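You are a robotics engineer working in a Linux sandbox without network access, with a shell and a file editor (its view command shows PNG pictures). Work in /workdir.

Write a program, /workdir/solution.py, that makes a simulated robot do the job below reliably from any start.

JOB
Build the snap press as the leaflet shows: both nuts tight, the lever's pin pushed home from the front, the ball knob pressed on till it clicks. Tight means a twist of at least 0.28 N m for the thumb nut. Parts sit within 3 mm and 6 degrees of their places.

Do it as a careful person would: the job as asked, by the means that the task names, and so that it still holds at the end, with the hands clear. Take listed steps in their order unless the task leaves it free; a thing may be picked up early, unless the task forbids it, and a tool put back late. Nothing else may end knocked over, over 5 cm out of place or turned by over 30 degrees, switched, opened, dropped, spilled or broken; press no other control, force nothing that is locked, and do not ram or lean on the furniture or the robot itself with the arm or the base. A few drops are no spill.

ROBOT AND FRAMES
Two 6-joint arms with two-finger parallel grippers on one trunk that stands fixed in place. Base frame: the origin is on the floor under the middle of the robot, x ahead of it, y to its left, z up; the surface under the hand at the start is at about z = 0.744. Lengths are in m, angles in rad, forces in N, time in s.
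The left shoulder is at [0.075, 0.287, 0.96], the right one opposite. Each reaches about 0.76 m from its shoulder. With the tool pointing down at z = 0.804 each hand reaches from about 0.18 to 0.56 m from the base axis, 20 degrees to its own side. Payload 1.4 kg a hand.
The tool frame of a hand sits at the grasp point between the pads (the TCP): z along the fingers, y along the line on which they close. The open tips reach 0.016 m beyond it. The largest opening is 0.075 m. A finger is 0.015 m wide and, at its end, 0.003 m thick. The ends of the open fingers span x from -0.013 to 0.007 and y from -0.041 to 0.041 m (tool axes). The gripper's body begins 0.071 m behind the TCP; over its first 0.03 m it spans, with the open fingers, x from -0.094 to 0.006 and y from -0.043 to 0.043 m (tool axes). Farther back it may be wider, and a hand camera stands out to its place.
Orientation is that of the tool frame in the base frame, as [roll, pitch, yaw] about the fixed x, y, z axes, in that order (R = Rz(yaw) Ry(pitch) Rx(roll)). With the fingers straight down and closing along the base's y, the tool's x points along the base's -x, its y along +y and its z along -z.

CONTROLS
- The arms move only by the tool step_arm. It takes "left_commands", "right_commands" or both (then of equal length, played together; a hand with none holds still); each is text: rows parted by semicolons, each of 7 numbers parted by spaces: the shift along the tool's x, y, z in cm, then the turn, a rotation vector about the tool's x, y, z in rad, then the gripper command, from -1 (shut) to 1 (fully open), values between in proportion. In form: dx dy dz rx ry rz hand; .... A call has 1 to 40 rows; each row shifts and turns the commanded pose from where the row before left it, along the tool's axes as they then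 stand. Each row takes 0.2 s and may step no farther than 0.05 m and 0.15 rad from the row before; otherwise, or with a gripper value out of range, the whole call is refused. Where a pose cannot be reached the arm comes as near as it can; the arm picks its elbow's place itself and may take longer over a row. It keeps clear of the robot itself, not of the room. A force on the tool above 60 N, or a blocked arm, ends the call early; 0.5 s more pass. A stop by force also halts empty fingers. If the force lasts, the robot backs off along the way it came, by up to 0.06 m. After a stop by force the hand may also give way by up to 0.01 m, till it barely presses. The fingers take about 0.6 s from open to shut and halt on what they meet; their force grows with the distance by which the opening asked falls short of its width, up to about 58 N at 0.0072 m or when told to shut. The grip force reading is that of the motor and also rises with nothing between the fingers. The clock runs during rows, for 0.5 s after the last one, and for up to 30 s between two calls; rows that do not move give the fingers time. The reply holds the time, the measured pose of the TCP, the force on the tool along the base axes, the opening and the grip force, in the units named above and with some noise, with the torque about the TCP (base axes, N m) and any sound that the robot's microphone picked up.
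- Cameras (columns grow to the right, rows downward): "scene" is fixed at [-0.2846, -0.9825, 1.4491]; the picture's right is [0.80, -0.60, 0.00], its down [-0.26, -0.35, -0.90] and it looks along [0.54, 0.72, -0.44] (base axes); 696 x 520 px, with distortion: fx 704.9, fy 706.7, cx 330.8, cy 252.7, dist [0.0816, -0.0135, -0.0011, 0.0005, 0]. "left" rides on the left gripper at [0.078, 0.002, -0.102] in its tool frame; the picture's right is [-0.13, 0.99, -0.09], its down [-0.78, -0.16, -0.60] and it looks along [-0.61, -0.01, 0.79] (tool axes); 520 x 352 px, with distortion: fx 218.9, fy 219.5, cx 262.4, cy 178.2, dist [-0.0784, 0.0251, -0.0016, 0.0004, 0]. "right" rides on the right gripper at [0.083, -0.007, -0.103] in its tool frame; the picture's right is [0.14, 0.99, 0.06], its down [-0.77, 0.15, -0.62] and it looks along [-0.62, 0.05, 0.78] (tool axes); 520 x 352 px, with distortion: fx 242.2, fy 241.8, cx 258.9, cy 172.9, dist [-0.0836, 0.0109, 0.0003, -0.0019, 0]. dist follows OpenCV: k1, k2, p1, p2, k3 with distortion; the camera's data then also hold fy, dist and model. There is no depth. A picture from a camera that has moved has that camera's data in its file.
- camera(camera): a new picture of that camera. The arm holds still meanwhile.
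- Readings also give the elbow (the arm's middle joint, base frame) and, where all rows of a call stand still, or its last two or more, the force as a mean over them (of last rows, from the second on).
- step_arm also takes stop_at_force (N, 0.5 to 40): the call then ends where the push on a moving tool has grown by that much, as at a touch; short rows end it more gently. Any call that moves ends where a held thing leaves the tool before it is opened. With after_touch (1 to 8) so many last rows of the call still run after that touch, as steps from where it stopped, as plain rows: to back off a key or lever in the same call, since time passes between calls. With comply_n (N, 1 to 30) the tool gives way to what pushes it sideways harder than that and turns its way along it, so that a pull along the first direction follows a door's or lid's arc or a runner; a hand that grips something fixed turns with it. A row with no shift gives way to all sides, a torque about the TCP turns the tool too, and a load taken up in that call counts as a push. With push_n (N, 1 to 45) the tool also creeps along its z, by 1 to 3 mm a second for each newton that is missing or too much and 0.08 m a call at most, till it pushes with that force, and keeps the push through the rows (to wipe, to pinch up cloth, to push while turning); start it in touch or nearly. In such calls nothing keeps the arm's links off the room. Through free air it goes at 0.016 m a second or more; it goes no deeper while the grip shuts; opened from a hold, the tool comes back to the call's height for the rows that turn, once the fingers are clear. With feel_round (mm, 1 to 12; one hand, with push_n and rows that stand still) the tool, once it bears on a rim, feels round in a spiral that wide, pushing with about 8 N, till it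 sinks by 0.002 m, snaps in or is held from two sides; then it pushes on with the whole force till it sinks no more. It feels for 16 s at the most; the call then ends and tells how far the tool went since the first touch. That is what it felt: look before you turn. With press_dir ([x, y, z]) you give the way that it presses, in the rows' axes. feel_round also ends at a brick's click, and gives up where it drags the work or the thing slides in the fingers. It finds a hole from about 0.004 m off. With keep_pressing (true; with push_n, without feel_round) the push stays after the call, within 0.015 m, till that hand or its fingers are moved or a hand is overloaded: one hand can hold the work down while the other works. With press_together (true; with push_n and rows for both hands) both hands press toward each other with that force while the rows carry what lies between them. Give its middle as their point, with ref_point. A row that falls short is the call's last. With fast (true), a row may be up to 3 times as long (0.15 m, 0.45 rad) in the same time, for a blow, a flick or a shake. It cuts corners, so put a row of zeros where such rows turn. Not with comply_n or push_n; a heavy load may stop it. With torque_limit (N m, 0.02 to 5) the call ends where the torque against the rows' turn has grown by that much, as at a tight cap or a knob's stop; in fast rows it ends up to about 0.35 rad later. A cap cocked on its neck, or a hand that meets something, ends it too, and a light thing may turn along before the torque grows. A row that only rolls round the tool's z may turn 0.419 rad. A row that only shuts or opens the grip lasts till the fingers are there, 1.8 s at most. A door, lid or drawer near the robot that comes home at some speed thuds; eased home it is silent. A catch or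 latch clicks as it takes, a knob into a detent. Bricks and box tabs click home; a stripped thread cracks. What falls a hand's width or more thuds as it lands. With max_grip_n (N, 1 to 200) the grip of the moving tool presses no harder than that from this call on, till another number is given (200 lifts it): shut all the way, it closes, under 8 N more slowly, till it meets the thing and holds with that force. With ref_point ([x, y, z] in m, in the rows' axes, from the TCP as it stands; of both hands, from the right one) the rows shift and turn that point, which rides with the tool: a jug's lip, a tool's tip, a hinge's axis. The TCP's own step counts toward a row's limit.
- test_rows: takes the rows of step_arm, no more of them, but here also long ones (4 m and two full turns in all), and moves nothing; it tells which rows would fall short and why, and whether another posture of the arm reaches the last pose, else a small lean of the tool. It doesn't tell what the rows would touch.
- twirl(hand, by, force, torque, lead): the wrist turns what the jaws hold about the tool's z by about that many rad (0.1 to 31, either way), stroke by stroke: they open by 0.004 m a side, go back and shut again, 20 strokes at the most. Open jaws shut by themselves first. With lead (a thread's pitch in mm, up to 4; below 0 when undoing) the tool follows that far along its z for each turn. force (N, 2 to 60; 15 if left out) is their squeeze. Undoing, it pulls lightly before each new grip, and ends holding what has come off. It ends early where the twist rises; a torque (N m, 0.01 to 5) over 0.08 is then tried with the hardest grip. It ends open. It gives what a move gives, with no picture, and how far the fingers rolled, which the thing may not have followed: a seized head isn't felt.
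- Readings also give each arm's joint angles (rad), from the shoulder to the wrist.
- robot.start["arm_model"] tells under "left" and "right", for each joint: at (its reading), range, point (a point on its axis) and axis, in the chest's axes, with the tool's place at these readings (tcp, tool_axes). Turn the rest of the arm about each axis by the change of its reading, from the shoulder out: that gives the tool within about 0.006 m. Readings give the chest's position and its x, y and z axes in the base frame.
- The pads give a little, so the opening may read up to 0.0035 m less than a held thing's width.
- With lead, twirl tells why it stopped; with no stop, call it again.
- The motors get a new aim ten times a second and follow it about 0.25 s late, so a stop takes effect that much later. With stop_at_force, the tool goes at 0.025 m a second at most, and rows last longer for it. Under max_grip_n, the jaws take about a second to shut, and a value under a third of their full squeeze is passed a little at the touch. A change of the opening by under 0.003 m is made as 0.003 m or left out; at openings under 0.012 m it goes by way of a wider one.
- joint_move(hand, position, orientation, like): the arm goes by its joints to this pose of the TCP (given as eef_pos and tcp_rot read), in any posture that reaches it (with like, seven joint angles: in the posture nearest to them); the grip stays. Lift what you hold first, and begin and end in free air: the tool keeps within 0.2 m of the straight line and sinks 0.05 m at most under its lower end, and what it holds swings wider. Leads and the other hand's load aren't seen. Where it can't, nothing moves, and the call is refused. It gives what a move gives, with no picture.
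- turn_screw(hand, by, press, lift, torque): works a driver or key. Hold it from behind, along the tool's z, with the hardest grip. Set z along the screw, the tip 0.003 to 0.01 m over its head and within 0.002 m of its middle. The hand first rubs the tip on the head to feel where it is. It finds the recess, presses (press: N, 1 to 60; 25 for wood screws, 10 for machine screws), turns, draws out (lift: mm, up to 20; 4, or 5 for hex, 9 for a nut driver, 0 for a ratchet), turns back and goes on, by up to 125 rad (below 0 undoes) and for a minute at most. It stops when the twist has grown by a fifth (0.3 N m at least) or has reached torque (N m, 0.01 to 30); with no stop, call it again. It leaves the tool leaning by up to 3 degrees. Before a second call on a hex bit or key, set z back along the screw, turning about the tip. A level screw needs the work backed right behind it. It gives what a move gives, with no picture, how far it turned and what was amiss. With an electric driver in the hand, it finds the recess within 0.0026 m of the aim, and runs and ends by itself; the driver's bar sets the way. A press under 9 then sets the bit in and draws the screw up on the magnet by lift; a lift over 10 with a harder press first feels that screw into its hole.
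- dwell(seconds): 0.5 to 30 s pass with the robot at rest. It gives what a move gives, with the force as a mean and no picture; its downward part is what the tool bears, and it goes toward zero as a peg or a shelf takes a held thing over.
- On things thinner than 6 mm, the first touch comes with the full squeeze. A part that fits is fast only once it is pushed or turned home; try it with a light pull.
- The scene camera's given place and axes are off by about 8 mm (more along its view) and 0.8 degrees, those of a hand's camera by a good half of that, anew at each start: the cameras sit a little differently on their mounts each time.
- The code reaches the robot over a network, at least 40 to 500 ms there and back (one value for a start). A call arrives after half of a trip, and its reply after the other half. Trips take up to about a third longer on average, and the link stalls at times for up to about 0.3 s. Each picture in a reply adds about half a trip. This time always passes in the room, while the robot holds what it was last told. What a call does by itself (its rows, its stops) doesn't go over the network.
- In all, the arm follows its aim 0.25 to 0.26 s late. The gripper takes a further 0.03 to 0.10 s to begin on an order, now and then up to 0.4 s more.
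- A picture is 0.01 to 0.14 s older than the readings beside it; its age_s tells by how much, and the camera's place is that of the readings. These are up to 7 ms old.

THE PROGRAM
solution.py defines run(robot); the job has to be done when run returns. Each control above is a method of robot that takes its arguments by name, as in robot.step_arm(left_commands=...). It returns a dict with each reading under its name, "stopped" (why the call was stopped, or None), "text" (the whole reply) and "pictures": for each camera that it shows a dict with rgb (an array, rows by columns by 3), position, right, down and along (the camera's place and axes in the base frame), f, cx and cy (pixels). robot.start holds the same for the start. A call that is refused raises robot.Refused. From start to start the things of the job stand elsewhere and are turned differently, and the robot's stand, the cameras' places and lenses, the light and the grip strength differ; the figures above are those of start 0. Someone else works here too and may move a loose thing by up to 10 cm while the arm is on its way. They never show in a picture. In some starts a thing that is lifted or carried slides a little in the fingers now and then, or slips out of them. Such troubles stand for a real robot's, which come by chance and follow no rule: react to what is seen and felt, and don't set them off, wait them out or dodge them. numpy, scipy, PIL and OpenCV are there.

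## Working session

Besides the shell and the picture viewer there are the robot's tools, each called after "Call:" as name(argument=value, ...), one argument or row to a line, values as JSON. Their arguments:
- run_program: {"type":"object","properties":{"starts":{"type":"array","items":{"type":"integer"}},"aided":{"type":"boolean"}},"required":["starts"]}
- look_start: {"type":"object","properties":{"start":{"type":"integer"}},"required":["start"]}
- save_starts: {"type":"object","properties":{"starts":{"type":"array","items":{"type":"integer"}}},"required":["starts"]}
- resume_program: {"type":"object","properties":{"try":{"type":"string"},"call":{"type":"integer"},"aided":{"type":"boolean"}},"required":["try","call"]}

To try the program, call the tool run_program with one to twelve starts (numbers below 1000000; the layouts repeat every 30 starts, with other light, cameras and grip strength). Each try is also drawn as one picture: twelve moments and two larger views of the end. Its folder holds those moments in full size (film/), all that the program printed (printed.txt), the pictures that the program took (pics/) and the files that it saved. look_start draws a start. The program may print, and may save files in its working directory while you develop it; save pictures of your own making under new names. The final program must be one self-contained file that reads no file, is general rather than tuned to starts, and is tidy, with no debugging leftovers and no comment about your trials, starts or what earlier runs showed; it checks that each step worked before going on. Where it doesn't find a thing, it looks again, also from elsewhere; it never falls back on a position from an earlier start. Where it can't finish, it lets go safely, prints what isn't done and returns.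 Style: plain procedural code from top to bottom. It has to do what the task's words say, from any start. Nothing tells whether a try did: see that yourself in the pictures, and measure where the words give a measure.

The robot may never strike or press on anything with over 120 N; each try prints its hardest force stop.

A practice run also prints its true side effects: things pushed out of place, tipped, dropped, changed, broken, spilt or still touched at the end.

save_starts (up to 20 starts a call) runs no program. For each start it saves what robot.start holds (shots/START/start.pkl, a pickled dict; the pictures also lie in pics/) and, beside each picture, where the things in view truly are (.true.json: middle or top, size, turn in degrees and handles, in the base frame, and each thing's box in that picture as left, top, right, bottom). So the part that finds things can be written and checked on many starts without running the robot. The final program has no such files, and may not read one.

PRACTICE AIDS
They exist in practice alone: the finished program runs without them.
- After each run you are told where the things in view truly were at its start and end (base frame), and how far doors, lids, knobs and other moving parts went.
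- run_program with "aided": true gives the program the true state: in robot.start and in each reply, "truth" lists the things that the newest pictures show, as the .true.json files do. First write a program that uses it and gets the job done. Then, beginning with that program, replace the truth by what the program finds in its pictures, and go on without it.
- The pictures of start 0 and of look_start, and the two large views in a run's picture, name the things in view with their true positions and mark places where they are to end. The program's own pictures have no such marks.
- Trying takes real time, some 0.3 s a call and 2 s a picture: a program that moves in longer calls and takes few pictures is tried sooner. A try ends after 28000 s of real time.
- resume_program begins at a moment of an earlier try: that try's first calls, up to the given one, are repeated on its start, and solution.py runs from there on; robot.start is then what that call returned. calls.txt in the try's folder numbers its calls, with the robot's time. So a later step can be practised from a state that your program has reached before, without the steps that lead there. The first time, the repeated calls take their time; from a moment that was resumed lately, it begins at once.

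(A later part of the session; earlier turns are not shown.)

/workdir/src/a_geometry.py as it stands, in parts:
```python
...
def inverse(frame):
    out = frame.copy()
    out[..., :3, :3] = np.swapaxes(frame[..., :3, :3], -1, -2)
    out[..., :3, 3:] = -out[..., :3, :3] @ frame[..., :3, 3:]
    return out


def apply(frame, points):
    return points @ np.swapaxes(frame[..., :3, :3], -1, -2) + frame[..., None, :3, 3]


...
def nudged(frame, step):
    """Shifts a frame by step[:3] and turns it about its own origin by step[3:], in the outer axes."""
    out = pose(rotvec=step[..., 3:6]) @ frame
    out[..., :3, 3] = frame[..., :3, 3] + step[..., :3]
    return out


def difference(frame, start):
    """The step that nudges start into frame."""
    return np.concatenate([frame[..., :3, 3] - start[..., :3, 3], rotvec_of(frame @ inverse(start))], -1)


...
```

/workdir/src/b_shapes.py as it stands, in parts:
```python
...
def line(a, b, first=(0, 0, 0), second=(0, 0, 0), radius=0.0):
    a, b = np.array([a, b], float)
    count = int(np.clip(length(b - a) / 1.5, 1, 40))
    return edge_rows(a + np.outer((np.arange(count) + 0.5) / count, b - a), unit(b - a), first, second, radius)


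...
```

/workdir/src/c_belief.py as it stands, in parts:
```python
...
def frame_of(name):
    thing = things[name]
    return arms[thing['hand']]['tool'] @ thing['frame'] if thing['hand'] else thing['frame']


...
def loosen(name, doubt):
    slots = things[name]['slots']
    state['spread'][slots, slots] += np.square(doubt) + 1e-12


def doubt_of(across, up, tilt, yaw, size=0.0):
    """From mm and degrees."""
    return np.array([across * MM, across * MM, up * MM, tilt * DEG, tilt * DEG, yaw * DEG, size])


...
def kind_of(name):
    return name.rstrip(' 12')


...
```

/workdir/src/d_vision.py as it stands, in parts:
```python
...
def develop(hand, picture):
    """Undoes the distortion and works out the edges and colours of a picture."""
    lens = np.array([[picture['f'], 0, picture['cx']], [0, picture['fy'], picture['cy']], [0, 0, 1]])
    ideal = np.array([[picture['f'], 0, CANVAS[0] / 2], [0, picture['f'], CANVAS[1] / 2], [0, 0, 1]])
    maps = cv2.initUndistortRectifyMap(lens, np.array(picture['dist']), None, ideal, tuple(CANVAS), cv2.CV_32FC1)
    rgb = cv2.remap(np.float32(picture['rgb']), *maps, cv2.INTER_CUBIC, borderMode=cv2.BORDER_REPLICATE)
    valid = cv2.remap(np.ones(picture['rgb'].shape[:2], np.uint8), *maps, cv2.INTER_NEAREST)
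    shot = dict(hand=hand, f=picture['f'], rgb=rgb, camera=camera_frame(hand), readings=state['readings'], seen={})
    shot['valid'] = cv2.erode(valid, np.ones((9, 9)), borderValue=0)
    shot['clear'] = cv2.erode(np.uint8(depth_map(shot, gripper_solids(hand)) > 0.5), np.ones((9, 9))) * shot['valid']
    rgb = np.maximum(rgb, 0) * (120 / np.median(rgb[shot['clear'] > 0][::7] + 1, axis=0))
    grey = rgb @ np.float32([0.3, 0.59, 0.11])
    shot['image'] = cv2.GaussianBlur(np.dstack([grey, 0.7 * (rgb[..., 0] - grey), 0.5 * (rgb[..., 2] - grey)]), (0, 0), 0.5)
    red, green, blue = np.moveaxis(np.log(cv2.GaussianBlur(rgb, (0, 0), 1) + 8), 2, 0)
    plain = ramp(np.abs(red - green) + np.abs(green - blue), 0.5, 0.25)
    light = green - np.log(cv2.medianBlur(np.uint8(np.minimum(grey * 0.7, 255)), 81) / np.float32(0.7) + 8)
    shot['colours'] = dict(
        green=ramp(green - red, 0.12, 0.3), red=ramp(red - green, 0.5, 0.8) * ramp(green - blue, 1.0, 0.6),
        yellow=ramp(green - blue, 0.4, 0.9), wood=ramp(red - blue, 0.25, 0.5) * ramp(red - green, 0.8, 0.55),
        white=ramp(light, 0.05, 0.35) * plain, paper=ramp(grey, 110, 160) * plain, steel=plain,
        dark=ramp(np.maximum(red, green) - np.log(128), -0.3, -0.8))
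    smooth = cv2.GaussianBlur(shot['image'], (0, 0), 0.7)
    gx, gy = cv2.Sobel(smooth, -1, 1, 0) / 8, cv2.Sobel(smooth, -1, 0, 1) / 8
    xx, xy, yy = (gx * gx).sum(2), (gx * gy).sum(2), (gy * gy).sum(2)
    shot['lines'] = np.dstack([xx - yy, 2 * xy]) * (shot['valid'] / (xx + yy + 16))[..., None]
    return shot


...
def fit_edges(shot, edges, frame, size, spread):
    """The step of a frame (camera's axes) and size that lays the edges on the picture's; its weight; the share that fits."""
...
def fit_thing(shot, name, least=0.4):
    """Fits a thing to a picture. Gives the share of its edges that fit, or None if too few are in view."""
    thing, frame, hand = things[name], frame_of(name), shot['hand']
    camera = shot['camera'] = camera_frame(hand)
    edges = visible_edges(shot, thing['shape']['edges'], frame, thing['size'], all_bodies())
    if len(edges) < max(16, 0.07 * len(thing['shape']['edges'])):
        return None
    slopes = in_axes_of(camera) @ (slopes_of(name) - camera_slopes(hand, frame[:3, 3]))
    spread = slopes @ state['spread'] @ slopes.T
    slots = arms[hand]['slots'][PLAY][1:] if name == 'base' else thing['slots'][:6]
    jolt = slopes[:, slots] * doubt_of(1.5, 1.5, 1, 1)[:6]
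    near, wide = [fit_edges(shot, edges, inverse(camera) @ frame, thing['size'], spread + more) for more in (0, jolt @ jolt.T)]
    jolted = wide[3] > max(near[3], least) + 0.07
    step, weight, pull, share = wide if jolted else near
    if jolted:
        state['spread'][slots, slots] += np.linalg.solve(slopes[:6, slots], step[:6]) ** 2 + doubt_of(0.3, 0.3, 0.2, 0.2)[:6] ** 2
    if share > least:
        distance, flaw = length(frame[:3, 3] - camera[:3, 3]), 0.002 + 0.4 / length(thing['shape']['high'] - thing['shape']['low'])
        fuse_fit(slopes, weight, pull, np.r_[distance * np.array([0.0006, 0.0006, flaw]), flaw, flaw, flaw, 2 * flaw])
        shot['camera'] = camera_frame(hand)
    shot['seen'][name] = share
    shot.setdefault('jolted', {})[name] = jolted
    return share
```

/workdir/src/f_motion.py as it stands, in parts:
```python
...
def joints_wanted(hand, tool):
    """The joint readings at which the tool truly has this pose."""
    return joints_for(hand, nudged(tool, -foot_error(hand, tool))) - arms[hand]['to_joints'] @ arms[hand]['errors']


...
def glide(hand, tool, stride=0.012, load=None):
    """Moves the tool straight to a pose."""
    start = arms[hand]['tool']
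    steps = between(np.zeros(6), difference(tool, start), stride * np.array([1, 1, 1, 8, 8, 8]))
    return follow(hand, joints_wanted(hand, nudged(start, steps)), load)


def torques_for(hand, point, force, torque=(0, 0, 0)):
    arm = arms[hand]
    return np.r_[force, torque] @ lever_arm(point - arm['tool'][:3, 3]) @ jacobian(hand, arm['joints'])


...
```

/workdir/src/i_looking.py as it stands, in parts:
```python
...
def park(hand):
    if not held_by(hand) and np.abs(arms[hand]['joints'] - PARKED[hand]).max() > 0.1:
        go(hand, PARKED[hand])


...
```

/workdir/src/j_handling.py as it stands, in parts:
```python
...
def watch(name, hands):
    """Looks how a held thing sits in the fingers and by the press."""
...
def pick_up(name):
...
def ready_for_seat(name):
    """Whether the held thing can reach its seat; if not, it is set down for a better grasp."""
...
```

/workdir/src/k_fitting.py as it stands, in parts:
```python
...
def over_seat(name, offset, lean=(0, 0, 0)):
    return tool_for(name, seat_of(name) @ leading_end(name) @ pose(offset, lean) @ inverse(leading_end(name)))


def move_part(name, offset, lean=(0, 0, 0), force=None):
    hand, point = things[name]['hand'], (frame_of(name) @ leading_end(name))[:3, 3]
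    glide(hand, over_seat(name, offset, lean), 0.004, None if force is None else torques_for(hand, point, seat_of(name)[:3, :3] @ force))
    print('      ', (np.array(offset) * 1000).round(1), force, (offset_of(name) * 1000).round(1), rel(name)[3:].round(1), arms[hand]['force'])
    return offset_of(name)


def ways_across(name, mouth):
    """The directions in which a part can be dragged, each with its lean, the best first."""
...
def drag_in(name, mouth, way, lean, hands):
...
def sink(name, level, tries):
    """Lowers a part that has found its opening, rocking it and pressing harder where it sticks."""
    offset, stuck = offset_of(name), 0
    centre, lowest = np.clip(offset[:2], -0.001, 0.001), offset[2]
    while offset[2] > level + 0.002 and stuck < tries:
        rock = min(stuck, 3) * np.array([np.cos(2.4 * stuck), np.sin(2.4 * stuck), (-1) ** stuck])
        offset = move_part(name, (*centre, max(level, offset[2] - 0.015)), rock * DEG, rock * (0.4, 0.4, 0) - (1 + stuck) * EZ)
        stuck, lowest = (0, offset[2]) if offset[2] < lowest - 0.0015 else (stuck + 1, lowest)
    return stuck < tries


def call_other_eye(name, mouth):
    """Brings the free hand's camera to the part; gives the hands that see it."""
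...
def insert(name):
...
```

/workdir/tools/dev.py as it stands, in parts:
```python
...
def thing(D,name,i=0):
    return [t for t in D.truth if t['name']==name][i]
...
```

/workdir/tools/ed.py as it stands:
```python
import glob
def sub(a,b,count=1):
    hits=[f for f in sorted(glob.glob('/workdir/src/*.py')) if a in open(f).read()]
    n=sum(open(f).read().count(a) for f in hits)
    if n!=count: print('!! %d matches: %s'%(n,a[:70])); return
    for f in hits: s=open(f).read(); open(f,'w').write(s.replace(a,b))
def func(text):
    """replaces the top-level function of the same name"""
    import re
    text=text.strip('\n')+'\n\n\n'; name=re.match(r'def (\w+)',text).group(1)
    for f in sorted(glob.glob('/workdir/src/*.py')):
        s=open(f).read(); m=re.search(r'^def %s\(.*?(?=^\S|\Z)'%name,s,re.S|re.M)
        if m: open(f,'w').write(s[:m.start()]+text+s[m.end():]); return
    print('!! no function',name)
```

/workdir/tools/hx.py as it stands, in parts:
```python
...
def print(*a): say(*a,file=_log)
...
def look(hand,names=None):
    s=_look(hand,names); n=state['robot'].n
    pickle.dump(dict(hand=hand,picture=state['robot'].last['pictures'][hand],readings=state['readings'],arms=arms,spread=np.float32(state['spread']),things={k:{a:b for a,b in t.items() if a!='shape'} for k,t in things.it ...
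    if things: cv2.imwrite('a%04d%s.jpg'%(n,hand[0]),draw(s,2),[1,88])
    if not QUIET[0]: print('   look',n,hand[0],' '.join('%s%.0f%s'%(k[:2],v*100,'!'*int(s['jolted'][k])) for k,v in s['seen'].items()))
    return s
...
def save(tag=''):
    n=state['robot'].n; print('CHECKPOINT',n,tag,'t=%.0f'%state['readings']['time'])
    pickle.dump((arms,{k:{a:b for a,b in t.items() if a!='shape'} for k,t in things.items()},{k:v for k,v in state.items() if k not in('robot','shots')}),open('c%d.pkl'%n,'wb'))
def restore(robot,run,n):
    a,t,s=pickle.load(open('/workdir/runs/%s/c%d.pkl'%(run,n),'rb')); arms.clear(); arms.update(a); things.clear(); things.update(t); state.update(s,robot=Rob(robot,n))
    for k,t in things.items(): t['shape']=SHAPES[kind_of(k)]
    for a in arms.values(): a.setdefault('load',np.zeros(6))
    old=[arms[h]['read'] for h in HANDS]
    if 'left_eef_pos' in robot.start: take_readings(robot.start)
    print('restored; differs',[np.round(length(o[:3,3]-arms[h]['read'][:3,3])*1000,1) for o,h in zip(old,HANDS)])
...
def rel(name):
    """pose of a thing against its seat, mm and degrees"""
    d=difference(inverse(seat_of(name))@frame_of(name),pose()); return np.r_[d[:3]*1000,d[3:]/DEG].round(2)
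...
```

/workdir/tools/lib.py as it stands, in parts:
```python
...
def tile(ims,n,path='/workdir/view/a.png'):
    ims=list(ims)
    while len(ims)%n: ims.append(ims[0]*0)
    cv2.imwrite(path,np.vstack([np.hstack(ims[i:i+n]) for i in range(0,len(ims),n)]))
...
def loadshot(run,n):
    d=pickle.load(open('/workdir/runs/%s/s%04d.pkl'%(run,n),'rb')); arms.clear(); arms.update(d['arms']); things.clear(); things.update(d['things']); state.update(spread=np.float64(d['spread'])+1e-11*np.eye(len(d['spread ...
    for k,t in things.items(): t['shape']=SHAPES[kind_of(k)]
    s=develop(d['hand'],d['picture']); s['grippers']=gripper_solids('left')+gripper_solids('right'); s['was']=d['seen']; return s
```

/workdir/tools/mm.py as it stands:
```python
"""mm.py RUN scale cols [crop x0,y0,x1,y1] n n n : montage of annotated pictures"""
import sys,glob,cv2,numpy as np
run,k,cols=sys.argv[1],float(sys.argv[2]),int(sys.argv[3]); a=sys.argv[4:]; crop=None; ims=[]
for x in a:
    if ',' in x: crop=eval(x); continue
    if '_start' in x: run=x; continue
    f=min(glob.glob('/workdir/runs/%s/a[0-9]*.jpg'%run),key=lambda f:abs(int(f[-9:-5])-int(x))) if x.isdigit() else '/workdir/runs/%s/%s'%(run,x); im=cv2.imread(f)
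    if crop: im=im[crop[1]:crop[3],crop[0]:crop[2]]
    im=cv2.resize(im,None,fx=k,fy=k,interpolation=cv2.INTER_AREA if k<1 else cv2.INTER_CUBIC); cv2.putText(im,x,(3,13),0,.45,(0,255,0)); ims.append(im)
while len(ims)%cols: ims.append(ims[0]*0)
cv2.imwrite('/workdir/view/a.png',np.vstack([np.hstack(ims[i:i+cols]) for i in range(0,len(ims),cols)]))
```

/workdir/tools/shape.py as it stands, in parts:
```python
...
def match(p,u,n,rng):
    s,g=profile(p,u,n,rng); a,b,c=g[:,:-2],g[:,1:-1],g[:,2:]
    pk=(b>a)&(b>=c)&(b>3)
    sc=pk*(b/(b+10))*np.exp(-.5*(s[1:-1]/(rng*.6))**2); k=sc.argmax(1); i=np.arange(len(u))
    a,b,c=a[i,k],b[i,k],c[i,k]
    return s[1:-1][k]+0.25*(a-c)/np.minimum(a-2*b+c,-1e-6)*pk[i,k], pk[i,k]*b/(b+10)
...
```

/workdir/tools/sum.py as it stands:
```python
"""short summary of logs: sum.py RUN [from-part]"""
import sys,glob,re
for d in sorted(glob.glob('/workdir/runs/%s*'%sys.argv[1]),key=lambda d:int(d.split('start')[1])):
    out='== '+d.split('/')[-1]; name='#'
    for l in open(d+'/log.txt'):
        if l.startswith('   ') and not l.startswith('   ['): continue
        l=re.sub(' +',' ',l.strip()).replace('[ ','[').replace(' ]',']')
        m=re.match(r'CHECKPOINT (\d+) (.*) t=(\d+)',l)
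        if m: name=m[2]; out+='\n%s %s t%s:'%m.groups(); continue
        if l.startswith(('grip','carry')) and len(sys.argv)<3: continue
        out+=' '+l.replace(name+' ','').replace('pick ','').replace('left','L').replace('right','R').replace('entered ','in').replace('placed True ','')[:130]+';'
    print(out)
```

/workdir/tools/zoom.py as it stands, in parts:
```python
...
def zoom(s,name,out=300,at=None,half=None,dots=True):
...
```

View /workdir/view/a.png

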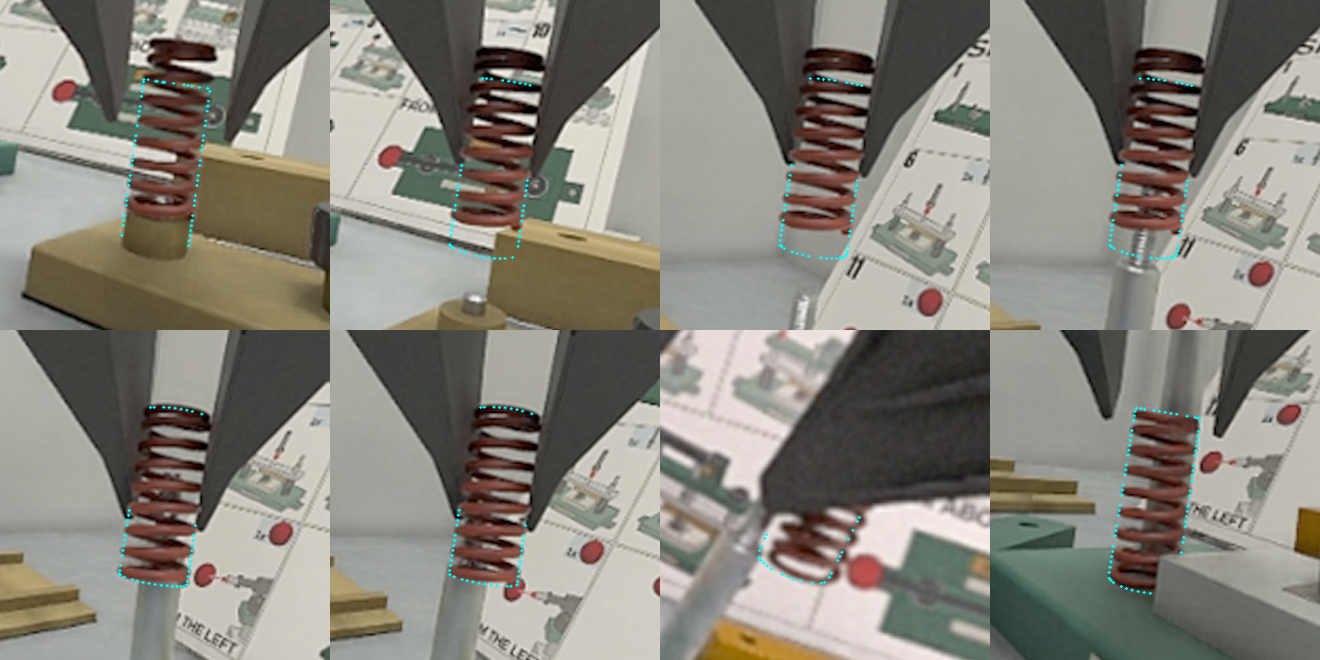

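```bash
cd /workdir; sed -n '/CHECKPOINT 153/,/grip/p' runs/025_start5/log.txt | cut -c1-60; sed -n '/CHECKPOINT 222/,$p' runs/025_start7/log.txt | cut -c1-100 | head -14; python tools/mm.py 025_start7 0.6 2 234 239
```

```text
CHECKPOINT 153 spring 1 t=251
pick spring 1 right 0.8
   look 155 r ba72 sp58 sp37 pe74 ra85 nu55 lo54 ra62 pi64 h
   look 157 r ba71 sp52! sp33 pe79 ra83 nu59 lo62 ra64 pi69 
   look 160 r ba76 sp56! sp44 pe68 ra76 nu67 lo82! ra69 pi62
grip spring 1 right w 19.5 18.6 s 0.956 [0.2 0.1 0.3]
CHECKPOINT 222 spring 2 t=393
pick spring 2 right 0.4
   look 225 r sp70! pe64 ra77 nu85 nu86! ra76 pi55
   look 227 r sp62 pe60 ra71 nu83 ra70 pi62
   look 230 r sp69! pe62 ra74 nu74 ra68 pi52
grip spring 2 right w 19.6 19.2 s 0.959 [ 0.9 -0.2 -0.1]
   look 234 r sp72!
carry spring 2 0.2
   [235] stopped in row 15 (right hand): the held thing left the tool; the commanded pose is now the
TROUBLE the spring 2 slipped out
   look 237 r ba65 sp73 pe69 lo54 he71 di67 fe75
find_near spring 2 [0] [ 0.438 -0.035  0.761]
   look 239 r ba67! sp78 pe79 ra75 nu69 lo69! he67 di66 fe76
find_near spring 2 [np.float32(0.6), np.float32(0.41)] [ 0.499 -0.035  0.763]
```

View /workdir/view/a.png

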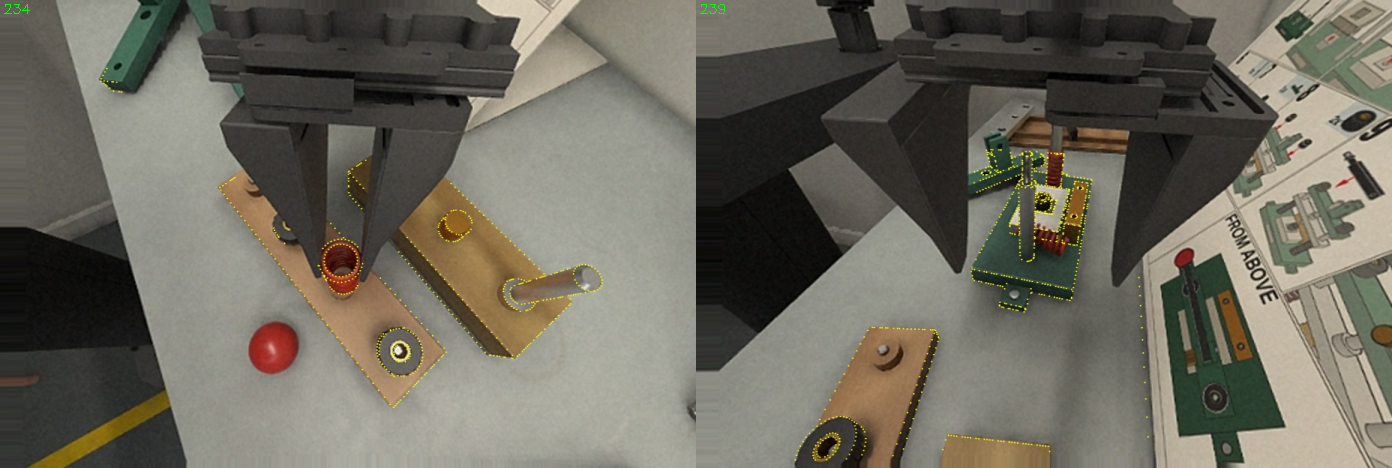

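```bash
cd /workdir/tools; python - <<'E'
from ed import *
sub("""    shot['image'] = cv2.GaussianBlur(np.dstack([grey, 0.7 * (rgb[..., 0] - grey), 0.5 * (rgb[..., 2] - grey)]), (0, 0), 0.5)
""","")
sub("""    smooth = cv2.GaussianBlur(shot['image'], (0, 0), 0.7)
    gx, gy = cv2.Sobel(smooth, -1, 1, 0) / 8, cv2.Sobel(smooth, -1, 0, 1) / 8
    xx, xy, yy = (gx * gx).sum(2), (gx * gy).sum(2), (gy * gy).sum(2)
    shot['lines'] = np.dstack([xx - yy, 2 * xy]) * (shot['valid'] / (xx + yy + 16))[..., None]
    return shot
""",'''    return with_image(shot, cv2.GaussianBlur(np.dstack([grey, 0.7 * (rgb[..., 0] - grey), 0.5 * (rgb[..., 2] - grey)]), (0, 0), 0.5))


def with_image(shot, image):
    smooth = cv2.GaussianBlur(image, (0, 0), 0.7)
    gx, gy = cv2.Sobel(smooth, -1, 1, 0) / 8, cv2.Sobel(smooth, -1, 0, 1) / 8
    xx, xy, yy = (gx * gx).sum(2), (gx * gy).sum(2), (gy * gy).sum(2)
    return dict(shot, image=image, lines=np.dstack([xx - yy, 2 * xy]) * (shot['valid'] / (xx + yy + 16))[..., None])


def coils_filled(shot, frame):
    """The picture with the gaps shut between the coils of a spring that has this frame in the camera's axes."""
    ends = apply(frame, np.outer((0.022, 0.028), EZ))
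    half = np.clip(np.diff(ends[:, :2] / ends[:, 2:], axis=0)[0] * shot['f'] / 2, -10, 10).round().astype(int)
    stroke = cv2.line(np.zeros((21, 21), np.uint8), (10 - half).tolist(), (10 + half).tolist(), 1)
    return with_image(shot, cv2.morphologyEx(shot['image'] * np.float32([0.6, -1.5, 1]), cv2.MORPH_OPEN, stroke))
''')
sub("""    jolt = slopes[:, slots] * doubt_of(1.5, 1.5, 1, 1)[:6]
    near, wide = [fit_edges(shot, edges,""","""    jolt = slopes[:, slots] * (doubt_of(1.5, 1.5, 1, 1) if thing['hand'] or name == 'base' else doubt_of(1.5, 0.2, 0.2, 1))[:6]
    view = coils_filled(shot, inverse(camera) @ frame) if kind_of(name) == 'spring' else shot
    near, wide = [fit_edges(view, edges,""")
sub("rock * (0.4, 0.4, 0) - (1 + stuck) * EZ)","rock * (0.4, 0.4, 0) - 1.5 * stuck * EZ)")
E
python - <<'E'
from zoom import *
ims=[]
for run,nm,n in [('025_start5','spring 1',n) for n in (155,160,165,167,191,214)]+[('025_start7','spring 2',n) for n in (227,234)]:
    out=[]
    for k in range(5):
        s=loadshot(run,n); t=things[nm]; F0=frame_of(nm).copy()
        if t['hand']: d=0.005*np.array([1,.1,1,4,15,4,0])
        else: d=doubt_of(4,4,1,0)
        t['frame']=nudged(t['frame'],RANDOM.normal(size=7)*d*.6); loosen(nm,d); sh=fit_thing(s,nm,0.1)
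        out.append('%.2f %s'%(sh,(difference(frame_of(nm),F0)[:3]*1000).round(0).astype(int)))
    print(n,*out)
    v=coils_filled(s,inverse(s['camera'])@frame_of(nm))['image']/np.float32([.6,-1.5,1]); s['rgb']=np.dstack([v[...,0]+v[...,1]/.7,v[...,0]-v[...,1]*.7,v[...,0]+v[...,2]*2])
    ims.append(zoom(s,nm,260,half=48))
tile(ims,4)
E
```

```text
155 0.54 [2 1 7] 0.51 [3 1 6] 0.54 [1 0 7] 0.55 [4 1 6] 0.57 [4 1 6]
160 0.59 [-1  0 12] 0.68 [ 0  0 12] 0.53 [ 0  1 12] 0.60 [ 0  0 12] 0.60 [-2  0 12]
165 0.61 [-2 -1  8] 0.61 [-3 -1  8] 0.61 [-3 -1  8] 0.63 [-2  0  8] 0.63 [-2  0  8]
167 0.70 [-4 -3  7] 0.71 [-4 -3  7] 0.71 [-4 -4  7] 0.69 [-4 -3  7] 0.74 [-4 -3  7]
191 0.72 [-1 -1  0] 0.73 [-2 -1  1] 0.70 [-3 -3  1] 0.75 [-1 -1  0] 0.73 [-2 -2  1]
214 0.80 [0 0 0] 0.77 [0 0 0] 0.78 [1 0 0] 0.74 [ 0 -1  0] 0.83 [1 1 0]
227 0.68 [0 0 2] 0.67 [0 0 0] 0.66 [-1  0  2] 0.67 [0 0 0] 0.66 [0 0 0]
234 0.57 [ 0  1 -5] 0.58 [ 0  0 -3] 0.59 [ 0  0 -2] 0.52 [ 0  0 -3] 0.57 [ 0  1 -3]
```

View /workdir/view/a.png

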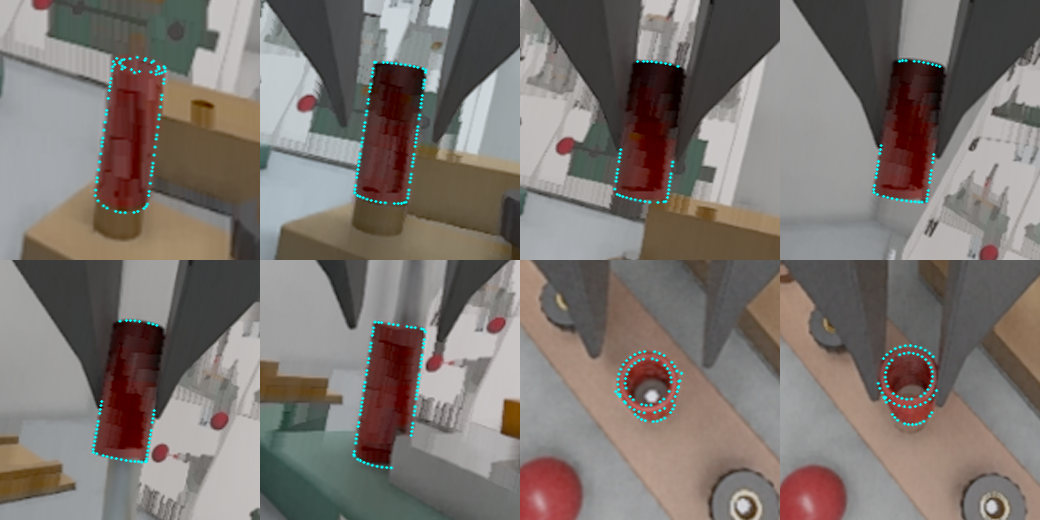

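Call:
run_program(
  starts=[5,18,24,26],
)

```text
start 5: the program ran to its end; ended at 27 s after 20 calls; force stops 0; side effects: none; picture: runs/026_start5/film.png
truly, at the start (base frame, m): die table middle [0.73, 0.428, 0.744], turned 178.0 degrees; edge fence middle [0.337, -0.399, 0.75], turned 130.0 degrees; lower die middle [0.516, -0.176, 0.77], turned 54.0 degrees; return spring middle [0.434, -0.167, 0.784], turned -95.0 degrees; return spring middle [0.424, -0.274, 0.784], turned -95.0 degrees; guide bar middle [0.395, 0.351, 0.76], turned 92.0 degrees; ram middle [0.521, -0.287, 0.789], turned -22.0 degrees; press head middle [0.429, 0.157, 0.765], turned -151.0 degrees; press lever middle [0.478, 0.368, 0.762], turned -92.0 degrees; pivot pin middle [0.519, -0.231, 0.765], turned 46.0 degrees; thumb nut middle [0.429, -0.221, 0.766], turned -55.0 degrees; thumb nut middle [0.419, -0.328, 0.766], turned -78.0 degrees; ball knob middle [0.338, -0.164, 0.752], turned -51.0 degrees; tension disc middle [0.382, -0.505, 0.764], turned -39.0 degrees; felt washer middle [0.42, -0.457, 0.764], turned -39.0 degrees; cone spring middle [0.427, -0.541, 0.77], turned -39.0 degrees
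truly, at the end (base frame, m): die table middle [0.73, 0.428, 0.744], turned 178.0 degrees; edge fence middle [0.337, -0.399, 0.75], turned 130.0 degrees; lower die middle [0.516, -0.176, 0.77], turned 54.0 degrees; return spring middle [0.434, -0.167, 0.784], turned -95.0 degrees; return spring middle [0.424, -0.274, 0.784], turned -95.0 degrees; guide bar middle [0.395, 0.351, 0.76], turned 92.0 degrees; ram middle [0.521, -0.287, 0.789], turned -22.0 degrees; press head middle [0.429, 0.157, 0.765], turned -151.0 degrees; press lever middle [0.478, 0.368, 0.762], turned -92.0 degrees; pivot pin middle [0.519, -0.231, 0.765], turned 46.0 degrees; thumb nut middle [0.429, -0.221, 0.766], turned -55.0 degrees; thumb nut middle [0.419, -0.328, 0.766], turned -78.0 degrees; ball knob middle [0.338, -0.164, 0.752], turned -51.0 degrees; felt washer middle [0.42, -0.457, 0.764], turned -39.0 degrees; parts board middle [0.473, 0.347, 0.746], turned -92.0 degrees; tension nut middle [0.465, -0.493, 0.768], turned -39.0 degrees
the die table is not fitted
47.0391628742218

start 18: the program ran to its end; ended at 594 s after 373 calls; force stops 0; side effects: the hand isn't clear of press head; picture: runs/026_start18/film.png
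truly, at the start (base frame, m): die table middle [0.723, 0.219, 0.737], turned -164.0 degrees; edge fence middle [0.581, -0.517, 0.744], turned -26.0 degrees; lower die middle [0.457, -0.281, 0.765], turned 63.0 degrees; return spring middle [0.382, -0.245, 0.778], turned -98.0 degrees; return spring middle [0.367, -0.354, 0.778], turned -98.0 degrees; guide bar middle [0.365, 0.259, 0.755], turned 85.0 degrees; ram middle [0.505, -0.384, 0.783], turned -143.0 degrees; press head middle [0.56, 0.28, 0.769], turned -159.0 degrees; press lever middle [0.444, 0.229, 0.758], turned 81.0 degrees; pivot pin middle [0.481, -0.333, 0.759], turned 75.0 degrees; thumb nut middle [0.375, -0.299, 0.76], turned 166.0 degrees; thumb nut middle [0.359, -0.408, 0.76], turned 53.0 degrees; ball knob middle [0.313, -0.264, 0.745], turned 172.0 degrees; peg board middle [0.371, -0.326, 0.745], turned -98.0 degrees; pin rack middle [0.481, -0.333, 0.748], turned -65.0 degrees; parts board middle [0.438, 0.216, 0.74], turned -110.0 degrees
truly, at the end (base frame, m): die table middle [0.447, -0.063, 0.755], turned 85.0 degrees; edge fence middle [0.485, -0.067, 0.761], turned 85.0 degrees; lower die middle [0.447, -0.062, 0.761], turned 55.0 degrees; return spring middle [0.44, -0.131, 0.772], turned -159.0 degrees; return spring middle [0.453, 0.005, 0.772], turned 94.0 degrees; guide bar middle [0.447, -0.062, 0.803], turned -95.0 degrees; ram middle [0.447, -0.062, 0.826], turned -84.0 degrees; press head middle [0.448, -0.062, 0.861], turned -95.0 degrees; press lever middle [0.444, 0.229, 0.758], turned 65.0 degrees; pivot pin middle [0.481, -0.333, 0.759], turned 75.0 degrees; thumb nut middle [0.375, -0.299, 0.76], turned 166.0 degrees; thumb nut middle [0.359, -0.408, 0.76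], turned 53.0 degrees; ball knob middle [0.313, -0.264, 0.745], turned 172.0 degrees; leaflet middle [0.651, 0.141, 0.865], turned -105.0 degrees; pin rack middle [0.481, -0.333, 0.748], turned -65.0 degrees; peg board middle [0.371, -0.326, 0.745], turned -98.0 degrees
565.561066865921

start 24: the program ran to its end; ended at 29 s after 20 calls; force stops 0; side effects: none; picture: runs/026_start24/film.png
truly, at the start (base frame, m): die table middle [0.678, 0.345, 0.749], turned 178.0 degrees; edge fence middle [0.662, -0.305, 0.755], turned -30.0 degrees; lower die middle [0.528, -0.189, 0.776], turned -139.0 degrees; return spring middle [0.442, -0.124, 0.79], turned -87.0 degrees; return spring middle [0.447, -0.234, 0.79], turned -87.0 degrees; guide bar middle [0.372, 0.262, 0.767], turned -52.0 degrees; ram middle [0.559, -0.299, 0.795], turned 99.0 degrees; press head middle [0.548, 0.389, 0.781], turned 177.0 degrees; press lever middle [0.438, 0.333, 0.769], turned -51.0 degrees; pivot pin middle [0.543, -0.244, 0.771], turned 58.0 degrees; thumb nut middle [0.445, -0.179, 0.772], turned -35.0 degrees; thumb nut middle [0.45, -0.289, 0.772], turned -164.0 degrees; ball knob middle [0.372, -0.1, 0.757], turned 17.0 degrees; cone spring middle [0.433, -0.469, 0.775], turned -100.0 degrees; tension disc middle [0.443, -0.412, 0.769], turned -100.0 degrees; tension nut middle [0.494, -0.48, 0.773], turned -100.0 degrees
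truly, at the end (base frame, m): die table middle [0.678, 0.345, 0.749], turned 178.0 degrees; edge fence middle [0.662, -0.305, 0.755], turned -30.0 degrees; lower die middle [0.528, -0.189, 0.776], turned -139.0 degrees; return spring middle [0.442, -0.124, 0.79], turned -87.0 degrees; return spring middle [0.447, -0.234, 0.79], turned -87.0 degrees; guide bar middle [0.372, 0.262, 0.767], turned -52.0 degrees; ram middle [0.559, -0.299, 0.795], turned 99.0 degrees; press head middle [0.548, 0.389, 0.781], turned 177.0 degrees; press lever middle [0.438, 0.333, 0.769], turned -51.0 degrees; pivot pin middle [0.543, -0.244, 0.771], turned 58.0 degrees; thumb nut middle [0.445, -0.179, 0.772], turned -35.0 degrees; thumb nut middle [0.45, -0.289, 0.772], turned -164.0 degrees; ball knob middle [0.372, -0.1, 0.757], turned 17.0 degrees; tension disc middle [0.443, -0.412, 0.769], turned -100.0 degrees; felt washer middle [0.504, -0.423, 0.769], turned -100.0 degrees; cone spring middle [0.433, -0.469, 0.775], turned -100.0 degrees
the die table is not fitted
58.94661283493042

start 26: the program ran to its end; ended at 484 s after 355 calls; force stops 0; side effects: none; picture: runs/026_start26/film.png
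truly, at the start (base frame, m): die table middle [0.613, 0.577, 0.754], turned -44.0 degrees; edge fence middle [0.676, -0.167, 0.76], turned 6.0 degrees; lower die middle [0.511, -0.029, 0.78], turned -156.0 degrees; return spring middle [0.425, -0.033, 0.793], turned -79.0 degrees; return spring middle [0.445, -0.136, 0.793], turned -79.0 degrees; guide bar middle [0.313, 0.458, 0.771], turned 71.0 degrees; ram middle [0.525, -0.137, 0.798], turned 148.0 degrees; press head middle [0.353, 0.29, 0.775], turned -178.0 degrees; press lever middle [0.433, 0.457, 0.774], turned 98.0 degrees; pivot pin middle [0.518, -0.083, 0.775], turned -31.0 degrees; thumb nut middle [0.435, -0.084, 0.776], turned -85.0 degrees; thumb nut middle [0.455, -0.188, 0.776], turned 155.0 degrees; ball knob middle [0.354, -0.091, 0.762], turned -107.0 degrees; cone spring middle [0.467, -0.382, 0.781], turned -65.0 degrees; tension disc middle [0.442, -0.328, 0.775], turned -65.0 degrees; peg board middle [0.483, -0.342, 0.763], turned -65.0 degrees
truly, at the end (base frame, m): die table middle [0.458, 0.157, 0.771], turned -86.0 degrees; edge fence middle [0.495, 0.159, 0.777], turned 94.0 degrees; lower die middle [0.458, 0.157, 0.776], turned -121.0 degrees; return spring middle [0.455, 0.223, 0.788], turned 129.0 degrees; return spring middle [0.462, 0.091, 0.788], turned 93.0 degrees; guide bar middle [0.458, 0.157, 0.817], turned -87.0 degrees; ram middle [0.458, 0.157, 0.84], turned 172.0 degrees; press head middle [0.458, 0.157, 0.873], turned -87.0 degrees; press lever middle [0.433, 0.457, 0.774], turned 74.0 degrees; pivot pin middle [0.517, -0.083, 0.775], turned -32.0 degrees; thumb nut middle [0.435, -0.084, 0.776], turned -85.0 degrees; thumb nut middle [0.455, -0.188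, 0.776], turned 155.0 degrees; ball knob middle [0.354, -0.091, 0.762], turned -107.0 degrees; leaflet middle [0.669, 0.181, 0.874], turned -86.0 degrees; pin rack middle [0.517, -0.083, 0.764], turned -83.0 degrees; tension disc middle [0.442, -0.328, 0.775], turned -65.0 degrees
474.68195152282715
```

```bash
cd /workdir; python tools/sum.py 026_start18 | cut -c1-250;  python tools/sum.py 026_start26 | cut -c1-250; tail -22 runs/026_start18/log.txt | sed -E 's/ +/ /g' | cut -c1-110
```

```text
== 026_start18
20 die table t25: L 7.7; L 2.6; in1; [0.1 -0.4 0.8 0. 0.6 0.1];
72 lower die t122: R 0.1; in1; [1.5 0.4 -2.4 -0.4 -1.8 0.5];
100 fence t166: R 3.8; R 1.4; in1; [-0.1 0.2 -0.4 0.4 0. -0.1];
148 spring 1 t239: R 0.4; in1; [-0.3 0.7 -1.3 0. 0.8 -0.2];
187 spring 2 t302: R 0.3; TROUBLE the is not where it was; find_near [np.float32(0.24), np.float32(0.24)] [0.298 -0.27 0.726]; find_near [0, np.float32(0.38), np.float32(0.49)] [0.38 -0.24 0.743]; R 0.3; in1; [-0.2 -0.6 -1.1 -1.1 -1.8 0.5];
230 guide bar t369: L 1.1; in1; [-0.2 0.3 0.4 -0.4 0.3 0.1];
266 ram t426: R 0.0; in1; [0.1 1.2 -0.4 1. -0.6 0.5];
296 head t473: L 2.7; TROUBLE the is not where it was; find_near [np.float32(0.28)] [0.512 0.289 0.753]; find_near [np.float32(0.57), np.float32(0.53)] [0.53 0.307 0.745]; L 2.7; R 0.4; TROUBLE the is not where it was; find_near [np.float32(0.39)] [0
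373 end t593:
== 026_start26
20 die table t22: L 6.1; L 2.8; in1; [-0.6 0.6 0.7 -0.5 0.1 0.3];
73 lower die t106: L 0.5; in1; [0.9 0.3 -0.5 -0.2 0.6 0.2];
107 fence t146: R 3.8; L 2.0; TROUBLE the is not where it was; find_near [np.float32(0.9)] [0.371 0.205 0.746]; L 2.5; in1; [0.2 0.3 0.8 -0.2 0.6 -0.2];
163 spring 1 t224: L 0.4; in1; placed False [0.3 -0.2 0.1 0.2 -0. -0.2];
196 spring 2 t275: R 0.8; in1; placed False [0.5 -1.2 0.8 0.3 -0.2 -0.];
232 guide bar t331: L 0.4; in2; [-0. 0.6 0.9 -0.7 -0.8 -0.1];
285 ram t396: R 0.4; in1; [0.4 0.6 0.6 0.6 -0.7 -0.1];
315 head t436: L 0.5; in1; in1; [-1.4 0.7 3.5 -0.1 0.3 -0.2];
355 end t484:
 [-3. 0. 42.] None [-5.1 0.6 30.7] [-0.3 -3.5 -0.1] [ 0.2 0.2 -4.3]
 [-3. 0. 42.] None [-6.8 -0.6 29.7] [-0.5 -3.4 0. ] [ 0.6 0.5 -4.2]
 [-3. 0. 42.] None [-6. 0.3 33.5] [-0.3 -3.6 0. ] [-0.7 -0.3 -4.5]
 [-3. 0. 37.] [ 0. 0. -2.5] [-7.1 -1.2 25.8] [-0.4 -3.6 0. ] [ 2.3 1. -4.5]
entered head 2
 [-7.1 -1.2 32.4] [0. 0. 0.] [-7.3 -1.8 25.1] [-0.5 -4.6 0.2] [ 2.6 0.7 -3.1]
 [-3. 0. 30.4] None [-5.9 0.4 26.2] [-0.2 -4.5 0.1] [-1. -1.9 -4.6]
 look 359 r ba74 he55
 [-3. 0. 28.4] None [-3.2 1.5 29.1] [ 0.1 -5. 0.1] [ 0.1 1.3 -3.2]
 [-3. 0. 28.4] None [-4.2 -0.1 25.4] [-0.2 -4.8 0.1] [ 2.2 0.7 -2.2]
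 [-3. 0. 28.4] None [-4.6 -0.4 27.6] [-0.3 -4.7 0.1] [-0.7 0.1 -4.5]
 [-3. 0. 23.4] [ 0. 0. -2.5] [-5.2 -0.3 23.5] [-0.2 -4.6 0.1] [0.1 2.5 2.6]
 [-2. 0.1 23.4] [ 0.45 0. -2.5 ] [-2.3 0.5 25.1] [-0.2 -4.8 -0. ] [-1.4 -0.2 -0.3]
 [-1. -0.1 23.4] [ 0.9 0. -2.5] [-1.9 0.2 24.8] [-0.3 -4.8 0. ] [-0.3 2.9 2. ]
 [ 0. -0.2 23.4] [ 1.35 0. -2.5 ] [ 0.9 -1.3 23.7] [-0. -5. -0.1] [ 0.6 0.4 -4.5]
 [ 1. 0.4 23.4] [ 1.8 0. -2.5] [ 1.1 -1.3 11.7] [-0.7 -4.4 -0.1] [-1.1 -2. -5.4]
entered head 1
 [ 1. -1. 0.] [0. 0. 0.] [ 1.7 -0.5 1.3] [-0.4 -0.5 0.1] [-2.5 -1.2 -4.2]
 [ 1.7 -0.5 -0.7] [-0. -0. -2.] [ 0.9 0.7 -0.3] [-0.2 -0.1 0.1] [-2.1 -1.2 -1.4]
 look 373 r ba72! ra50 he57 le47 fe65
placed head True [ 0.2 0.6 1.4 -0.2 -0.1 0.2]
CHECKPOINT 373 end t=593
```

```bash
cd /workdir; python tools/mm.py 026_start18 0.6 2 373 026_start26 355
```

```text
(no output)
```

View /workdir/view/a.png

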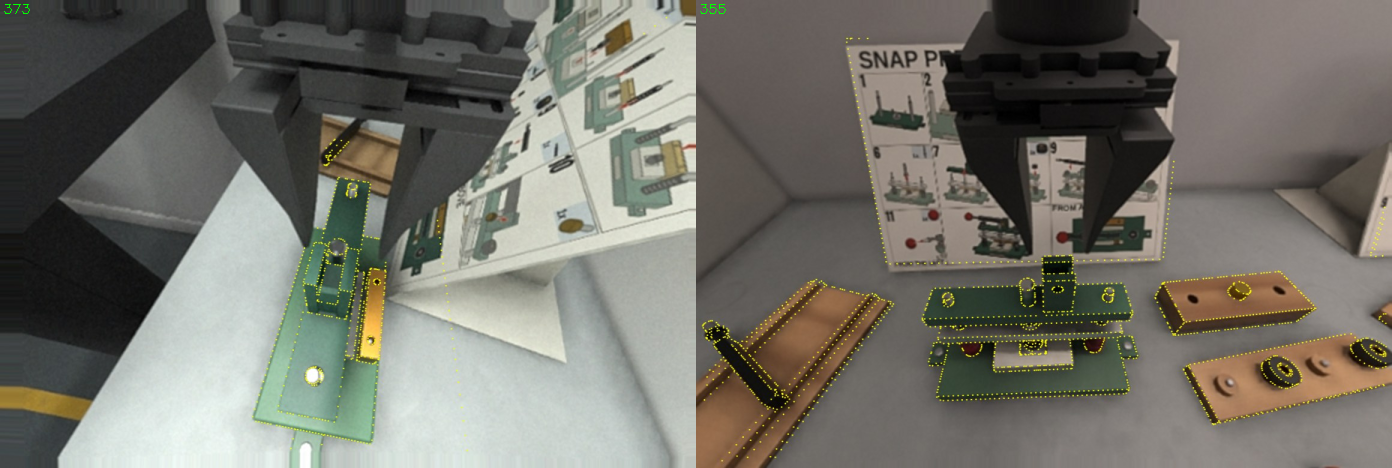

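```bash
cd /workdir
python - <<'E'
import re,glob,numpy as np
W={}
for f in glob.glob('runs/02[56]*/log.txt'):
    for l in open(f):
        m=re.match(r'CHECKPOINT \d+ (.*) t=',l)
        if m: n=m[1]
        if ' None ' in l and l.startswith('      '): W.setdefault(n,{}).setdefault(f,[]).append(float(l.strip().split('[')[-1][:-1].split()[2]))
for n,w in W.items(): print(n,[round(float(np.median(v)),1) for v in w.values()])
E
cat > solution.py <<'E'
import sys; sys.path.insert(0,'/workdir/tools')
from hx import *
def run(robot):
    restore(robot,'026_start26',355); name='nut 2'; R=state['robot']
    if frame_of('nut 1')[1,3]>frame_of('nut 2')[1,3]: things['nut 1'],things['nut 2']=things['nut 2'],things['nut 1']
    pick_up(name); hand=things[name]['hand']; park(OTHER[hand]); say(hand,ready_for_seat(name)); arm=arms[hand]
    mouth=11*MM*things[name]['size']
    go(hand, joints_wanted(hand, over_seat(name, (mouth + 0.018) * EZ))); watch(name,[hand]); move_part(name,(mouth+.008)*EZ)
    hands=call_other_eye(name,mouth); save('nut held')
    def tr(h):
        look(h,['base']); t=max([t for t in R.last['truth'] if t['name']=='thumb nut'],key=lambda t:t['centre'][2]); return {k:v for k,v in t.items() if k not in('name','size','box')}
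    say(drag_in(name,mouth,*ways_across(name,mouth)[0],hands),rel(name),tr(hands[-1])); save('nut on')
    for a in (20,0,-20,-40):
        glide(hand,over_seat(name,(0,0,mouth-.003),(0,0,a*DEG)),0.012,torques_for(hand,frame_of(name)[:3,3],-3*EZ))
        say(a,rel(name),arm['torque'],tr(hands[-1]))
    save('turned')
E
```

```text
die table [-0.3, -0.7, -0.5, -0.6, -0.1]
lower die [-0.9, -0.1, -0.2, -0.3, -0.5]
fence [-1.0, -0.5, -0.8, -1.5, -0.8]
spring 1 [-0.2, -0.2, 0.9, -0.7, 0.2]
spring 2 [0.1, -0.1, 0.2, -0.7]
guide bar [-2.3, -1.1, -1.6]
ram [-0.1, -0.6, -0.3]
head [-4.5, -1.2, -0.5]
```

Call:
resume_program(
  try="026_start26",
  call=355,
  aided=true,
)

```text
start 26: the program ran to its end; ended at 532 s after 41 calls; force stops 0; side effects: press nut0 is still touched; picture: runs/027_start26/film.png
truly, at the start (base frame, m): die table middle [0.613, 0.577, 0.754], turned -44.0 degrees; edge fence middle [0.676, -0.167, 0.76], turned 6.0 degrees; lower die middle [0.511, -0.029, 0.78], turned -156.0 degrees; return spring middle [0.425, -0.033, 0.793], turned -79.0 degrees; return spring middle [0.445, -0.136, 0.793], turned -79.0 degrees; guide bar middle [0.313, 0.458, 0.771], turned 71.0 degrees; ram middle [0.525, -0.137, 0.798], turned 148.0 degrees; press head middle [0.353, 0.29, 0.775], turned -178.0 degrees; press lever middle [0.433, 0.457, 0.774], turned 98.0 degrees; pivot pin middle [0.518, -0.083, 0.775], turned -31.0 degrees; thumb nut middle [0.435, -0.084, 0.776], turned -85.0 degrees; thumb nut middle [0.455, -0.188, 0.776], turned 155.0 degrees; ball knob middle [0.354, -0.091, 0.762], turned -107.0 degrees; cone spring middle [0.467, -0.382, 0.781], turned -65.0 degrees; tension disc middle [0.442, -0.328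, 0.775], turned -65.0 degrees; peg board middle [0.483, -0.342, 0.763], turned -65.0 degrees
truly, at the end (base frame, m): die table middle [0.458, 0.157, 0.771], turned -86.0 degrees; edge fence middle [0.495, 0.159, 0.777], turned 94.0 degrees; return spring middle [0.462, 0.091, 0.788], turned 93.0 degrees; guide bar middle [0.458, 0.157, 0.817], turned -87.0 degrees; ram middle [0.458, 0.157, 0.84], turned 172.0 degrees; press head middle [0.458, 0.157, 0.873], turned -87.0 degrees; pivot pin middle [0.517, -0.083, 0.775], turned -32.0 degrees; thumb nut middle [0.462, 0.091, 0.872], turned 178.0 degrees; thumb nut middle [0.455, -0.188, 0.776], turned 155.0 degrees; ball knob middle [0.354, -0.091, 0.762], turned -107.0 degrees; peg board middle [0.44, -0.11, 0.761], turned -79.0 degrees; pin rack middle [0.517, -0.083, 0.764], turned -83.0 degrees; leaflet middle [0.669, 0.181, 0.874], turned -86.0 degrees; felt washer middle [0.499, -0.302, 0.775], turned -65.0 degrees; tension disc middle [0.442, -0.328, 0.775], turned -65.0 degrees; parts board middle [0.417, 0.437, 0.756], turned -101.0 degrees
left True
False [-0.76 -2.24  8.66 -0.8  -1.83  1.5 ] {'centre': [0.462, 0.091, 0.873], 'yaw': -130.0, 'tilt': 0, 'foot_top_z': [0.867, 0.879]}
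20 [ 0.16 -3.23  9.35 -0.31 -1.38 11.76] [ 0.21  0.43 -1.27] {'centre': [0.462, 0.091, 0.873], 'yaw': -129.0, 'tilt': 0, 'foot_top_z': [0.867, 0.879]}
0 [ 1.44 -3.98  9.37 -0.23 -1.13 -0.31] [-0.01 -0.28  0.04] {'centre': [0.462, 0.091, 0.873], 'yaw': -142.0, 'tilt': 0, 'foot_top_z': [0.866, 0.879]}
-20 [ -0.21  -3.63   8.95  -0.08  -0.69 -20.26] [-0.16 -0.27  0.03] {'centre': [0.462, 0.091, 0.873], 'yaw': -162.0, 'tilt': 0, 'foot_top_z': [0.866, 0.879]}
-40 [ -1.17  -2.75   8.93  -0.08  -0.34 -40.52] [-0.24 -0.77  0.03] {'centre': [0.462, 0.091, 0.872], 'yaw': 178.0, 'tilt': 0, 'foot_top_z': [0.866, 0.879]}
```

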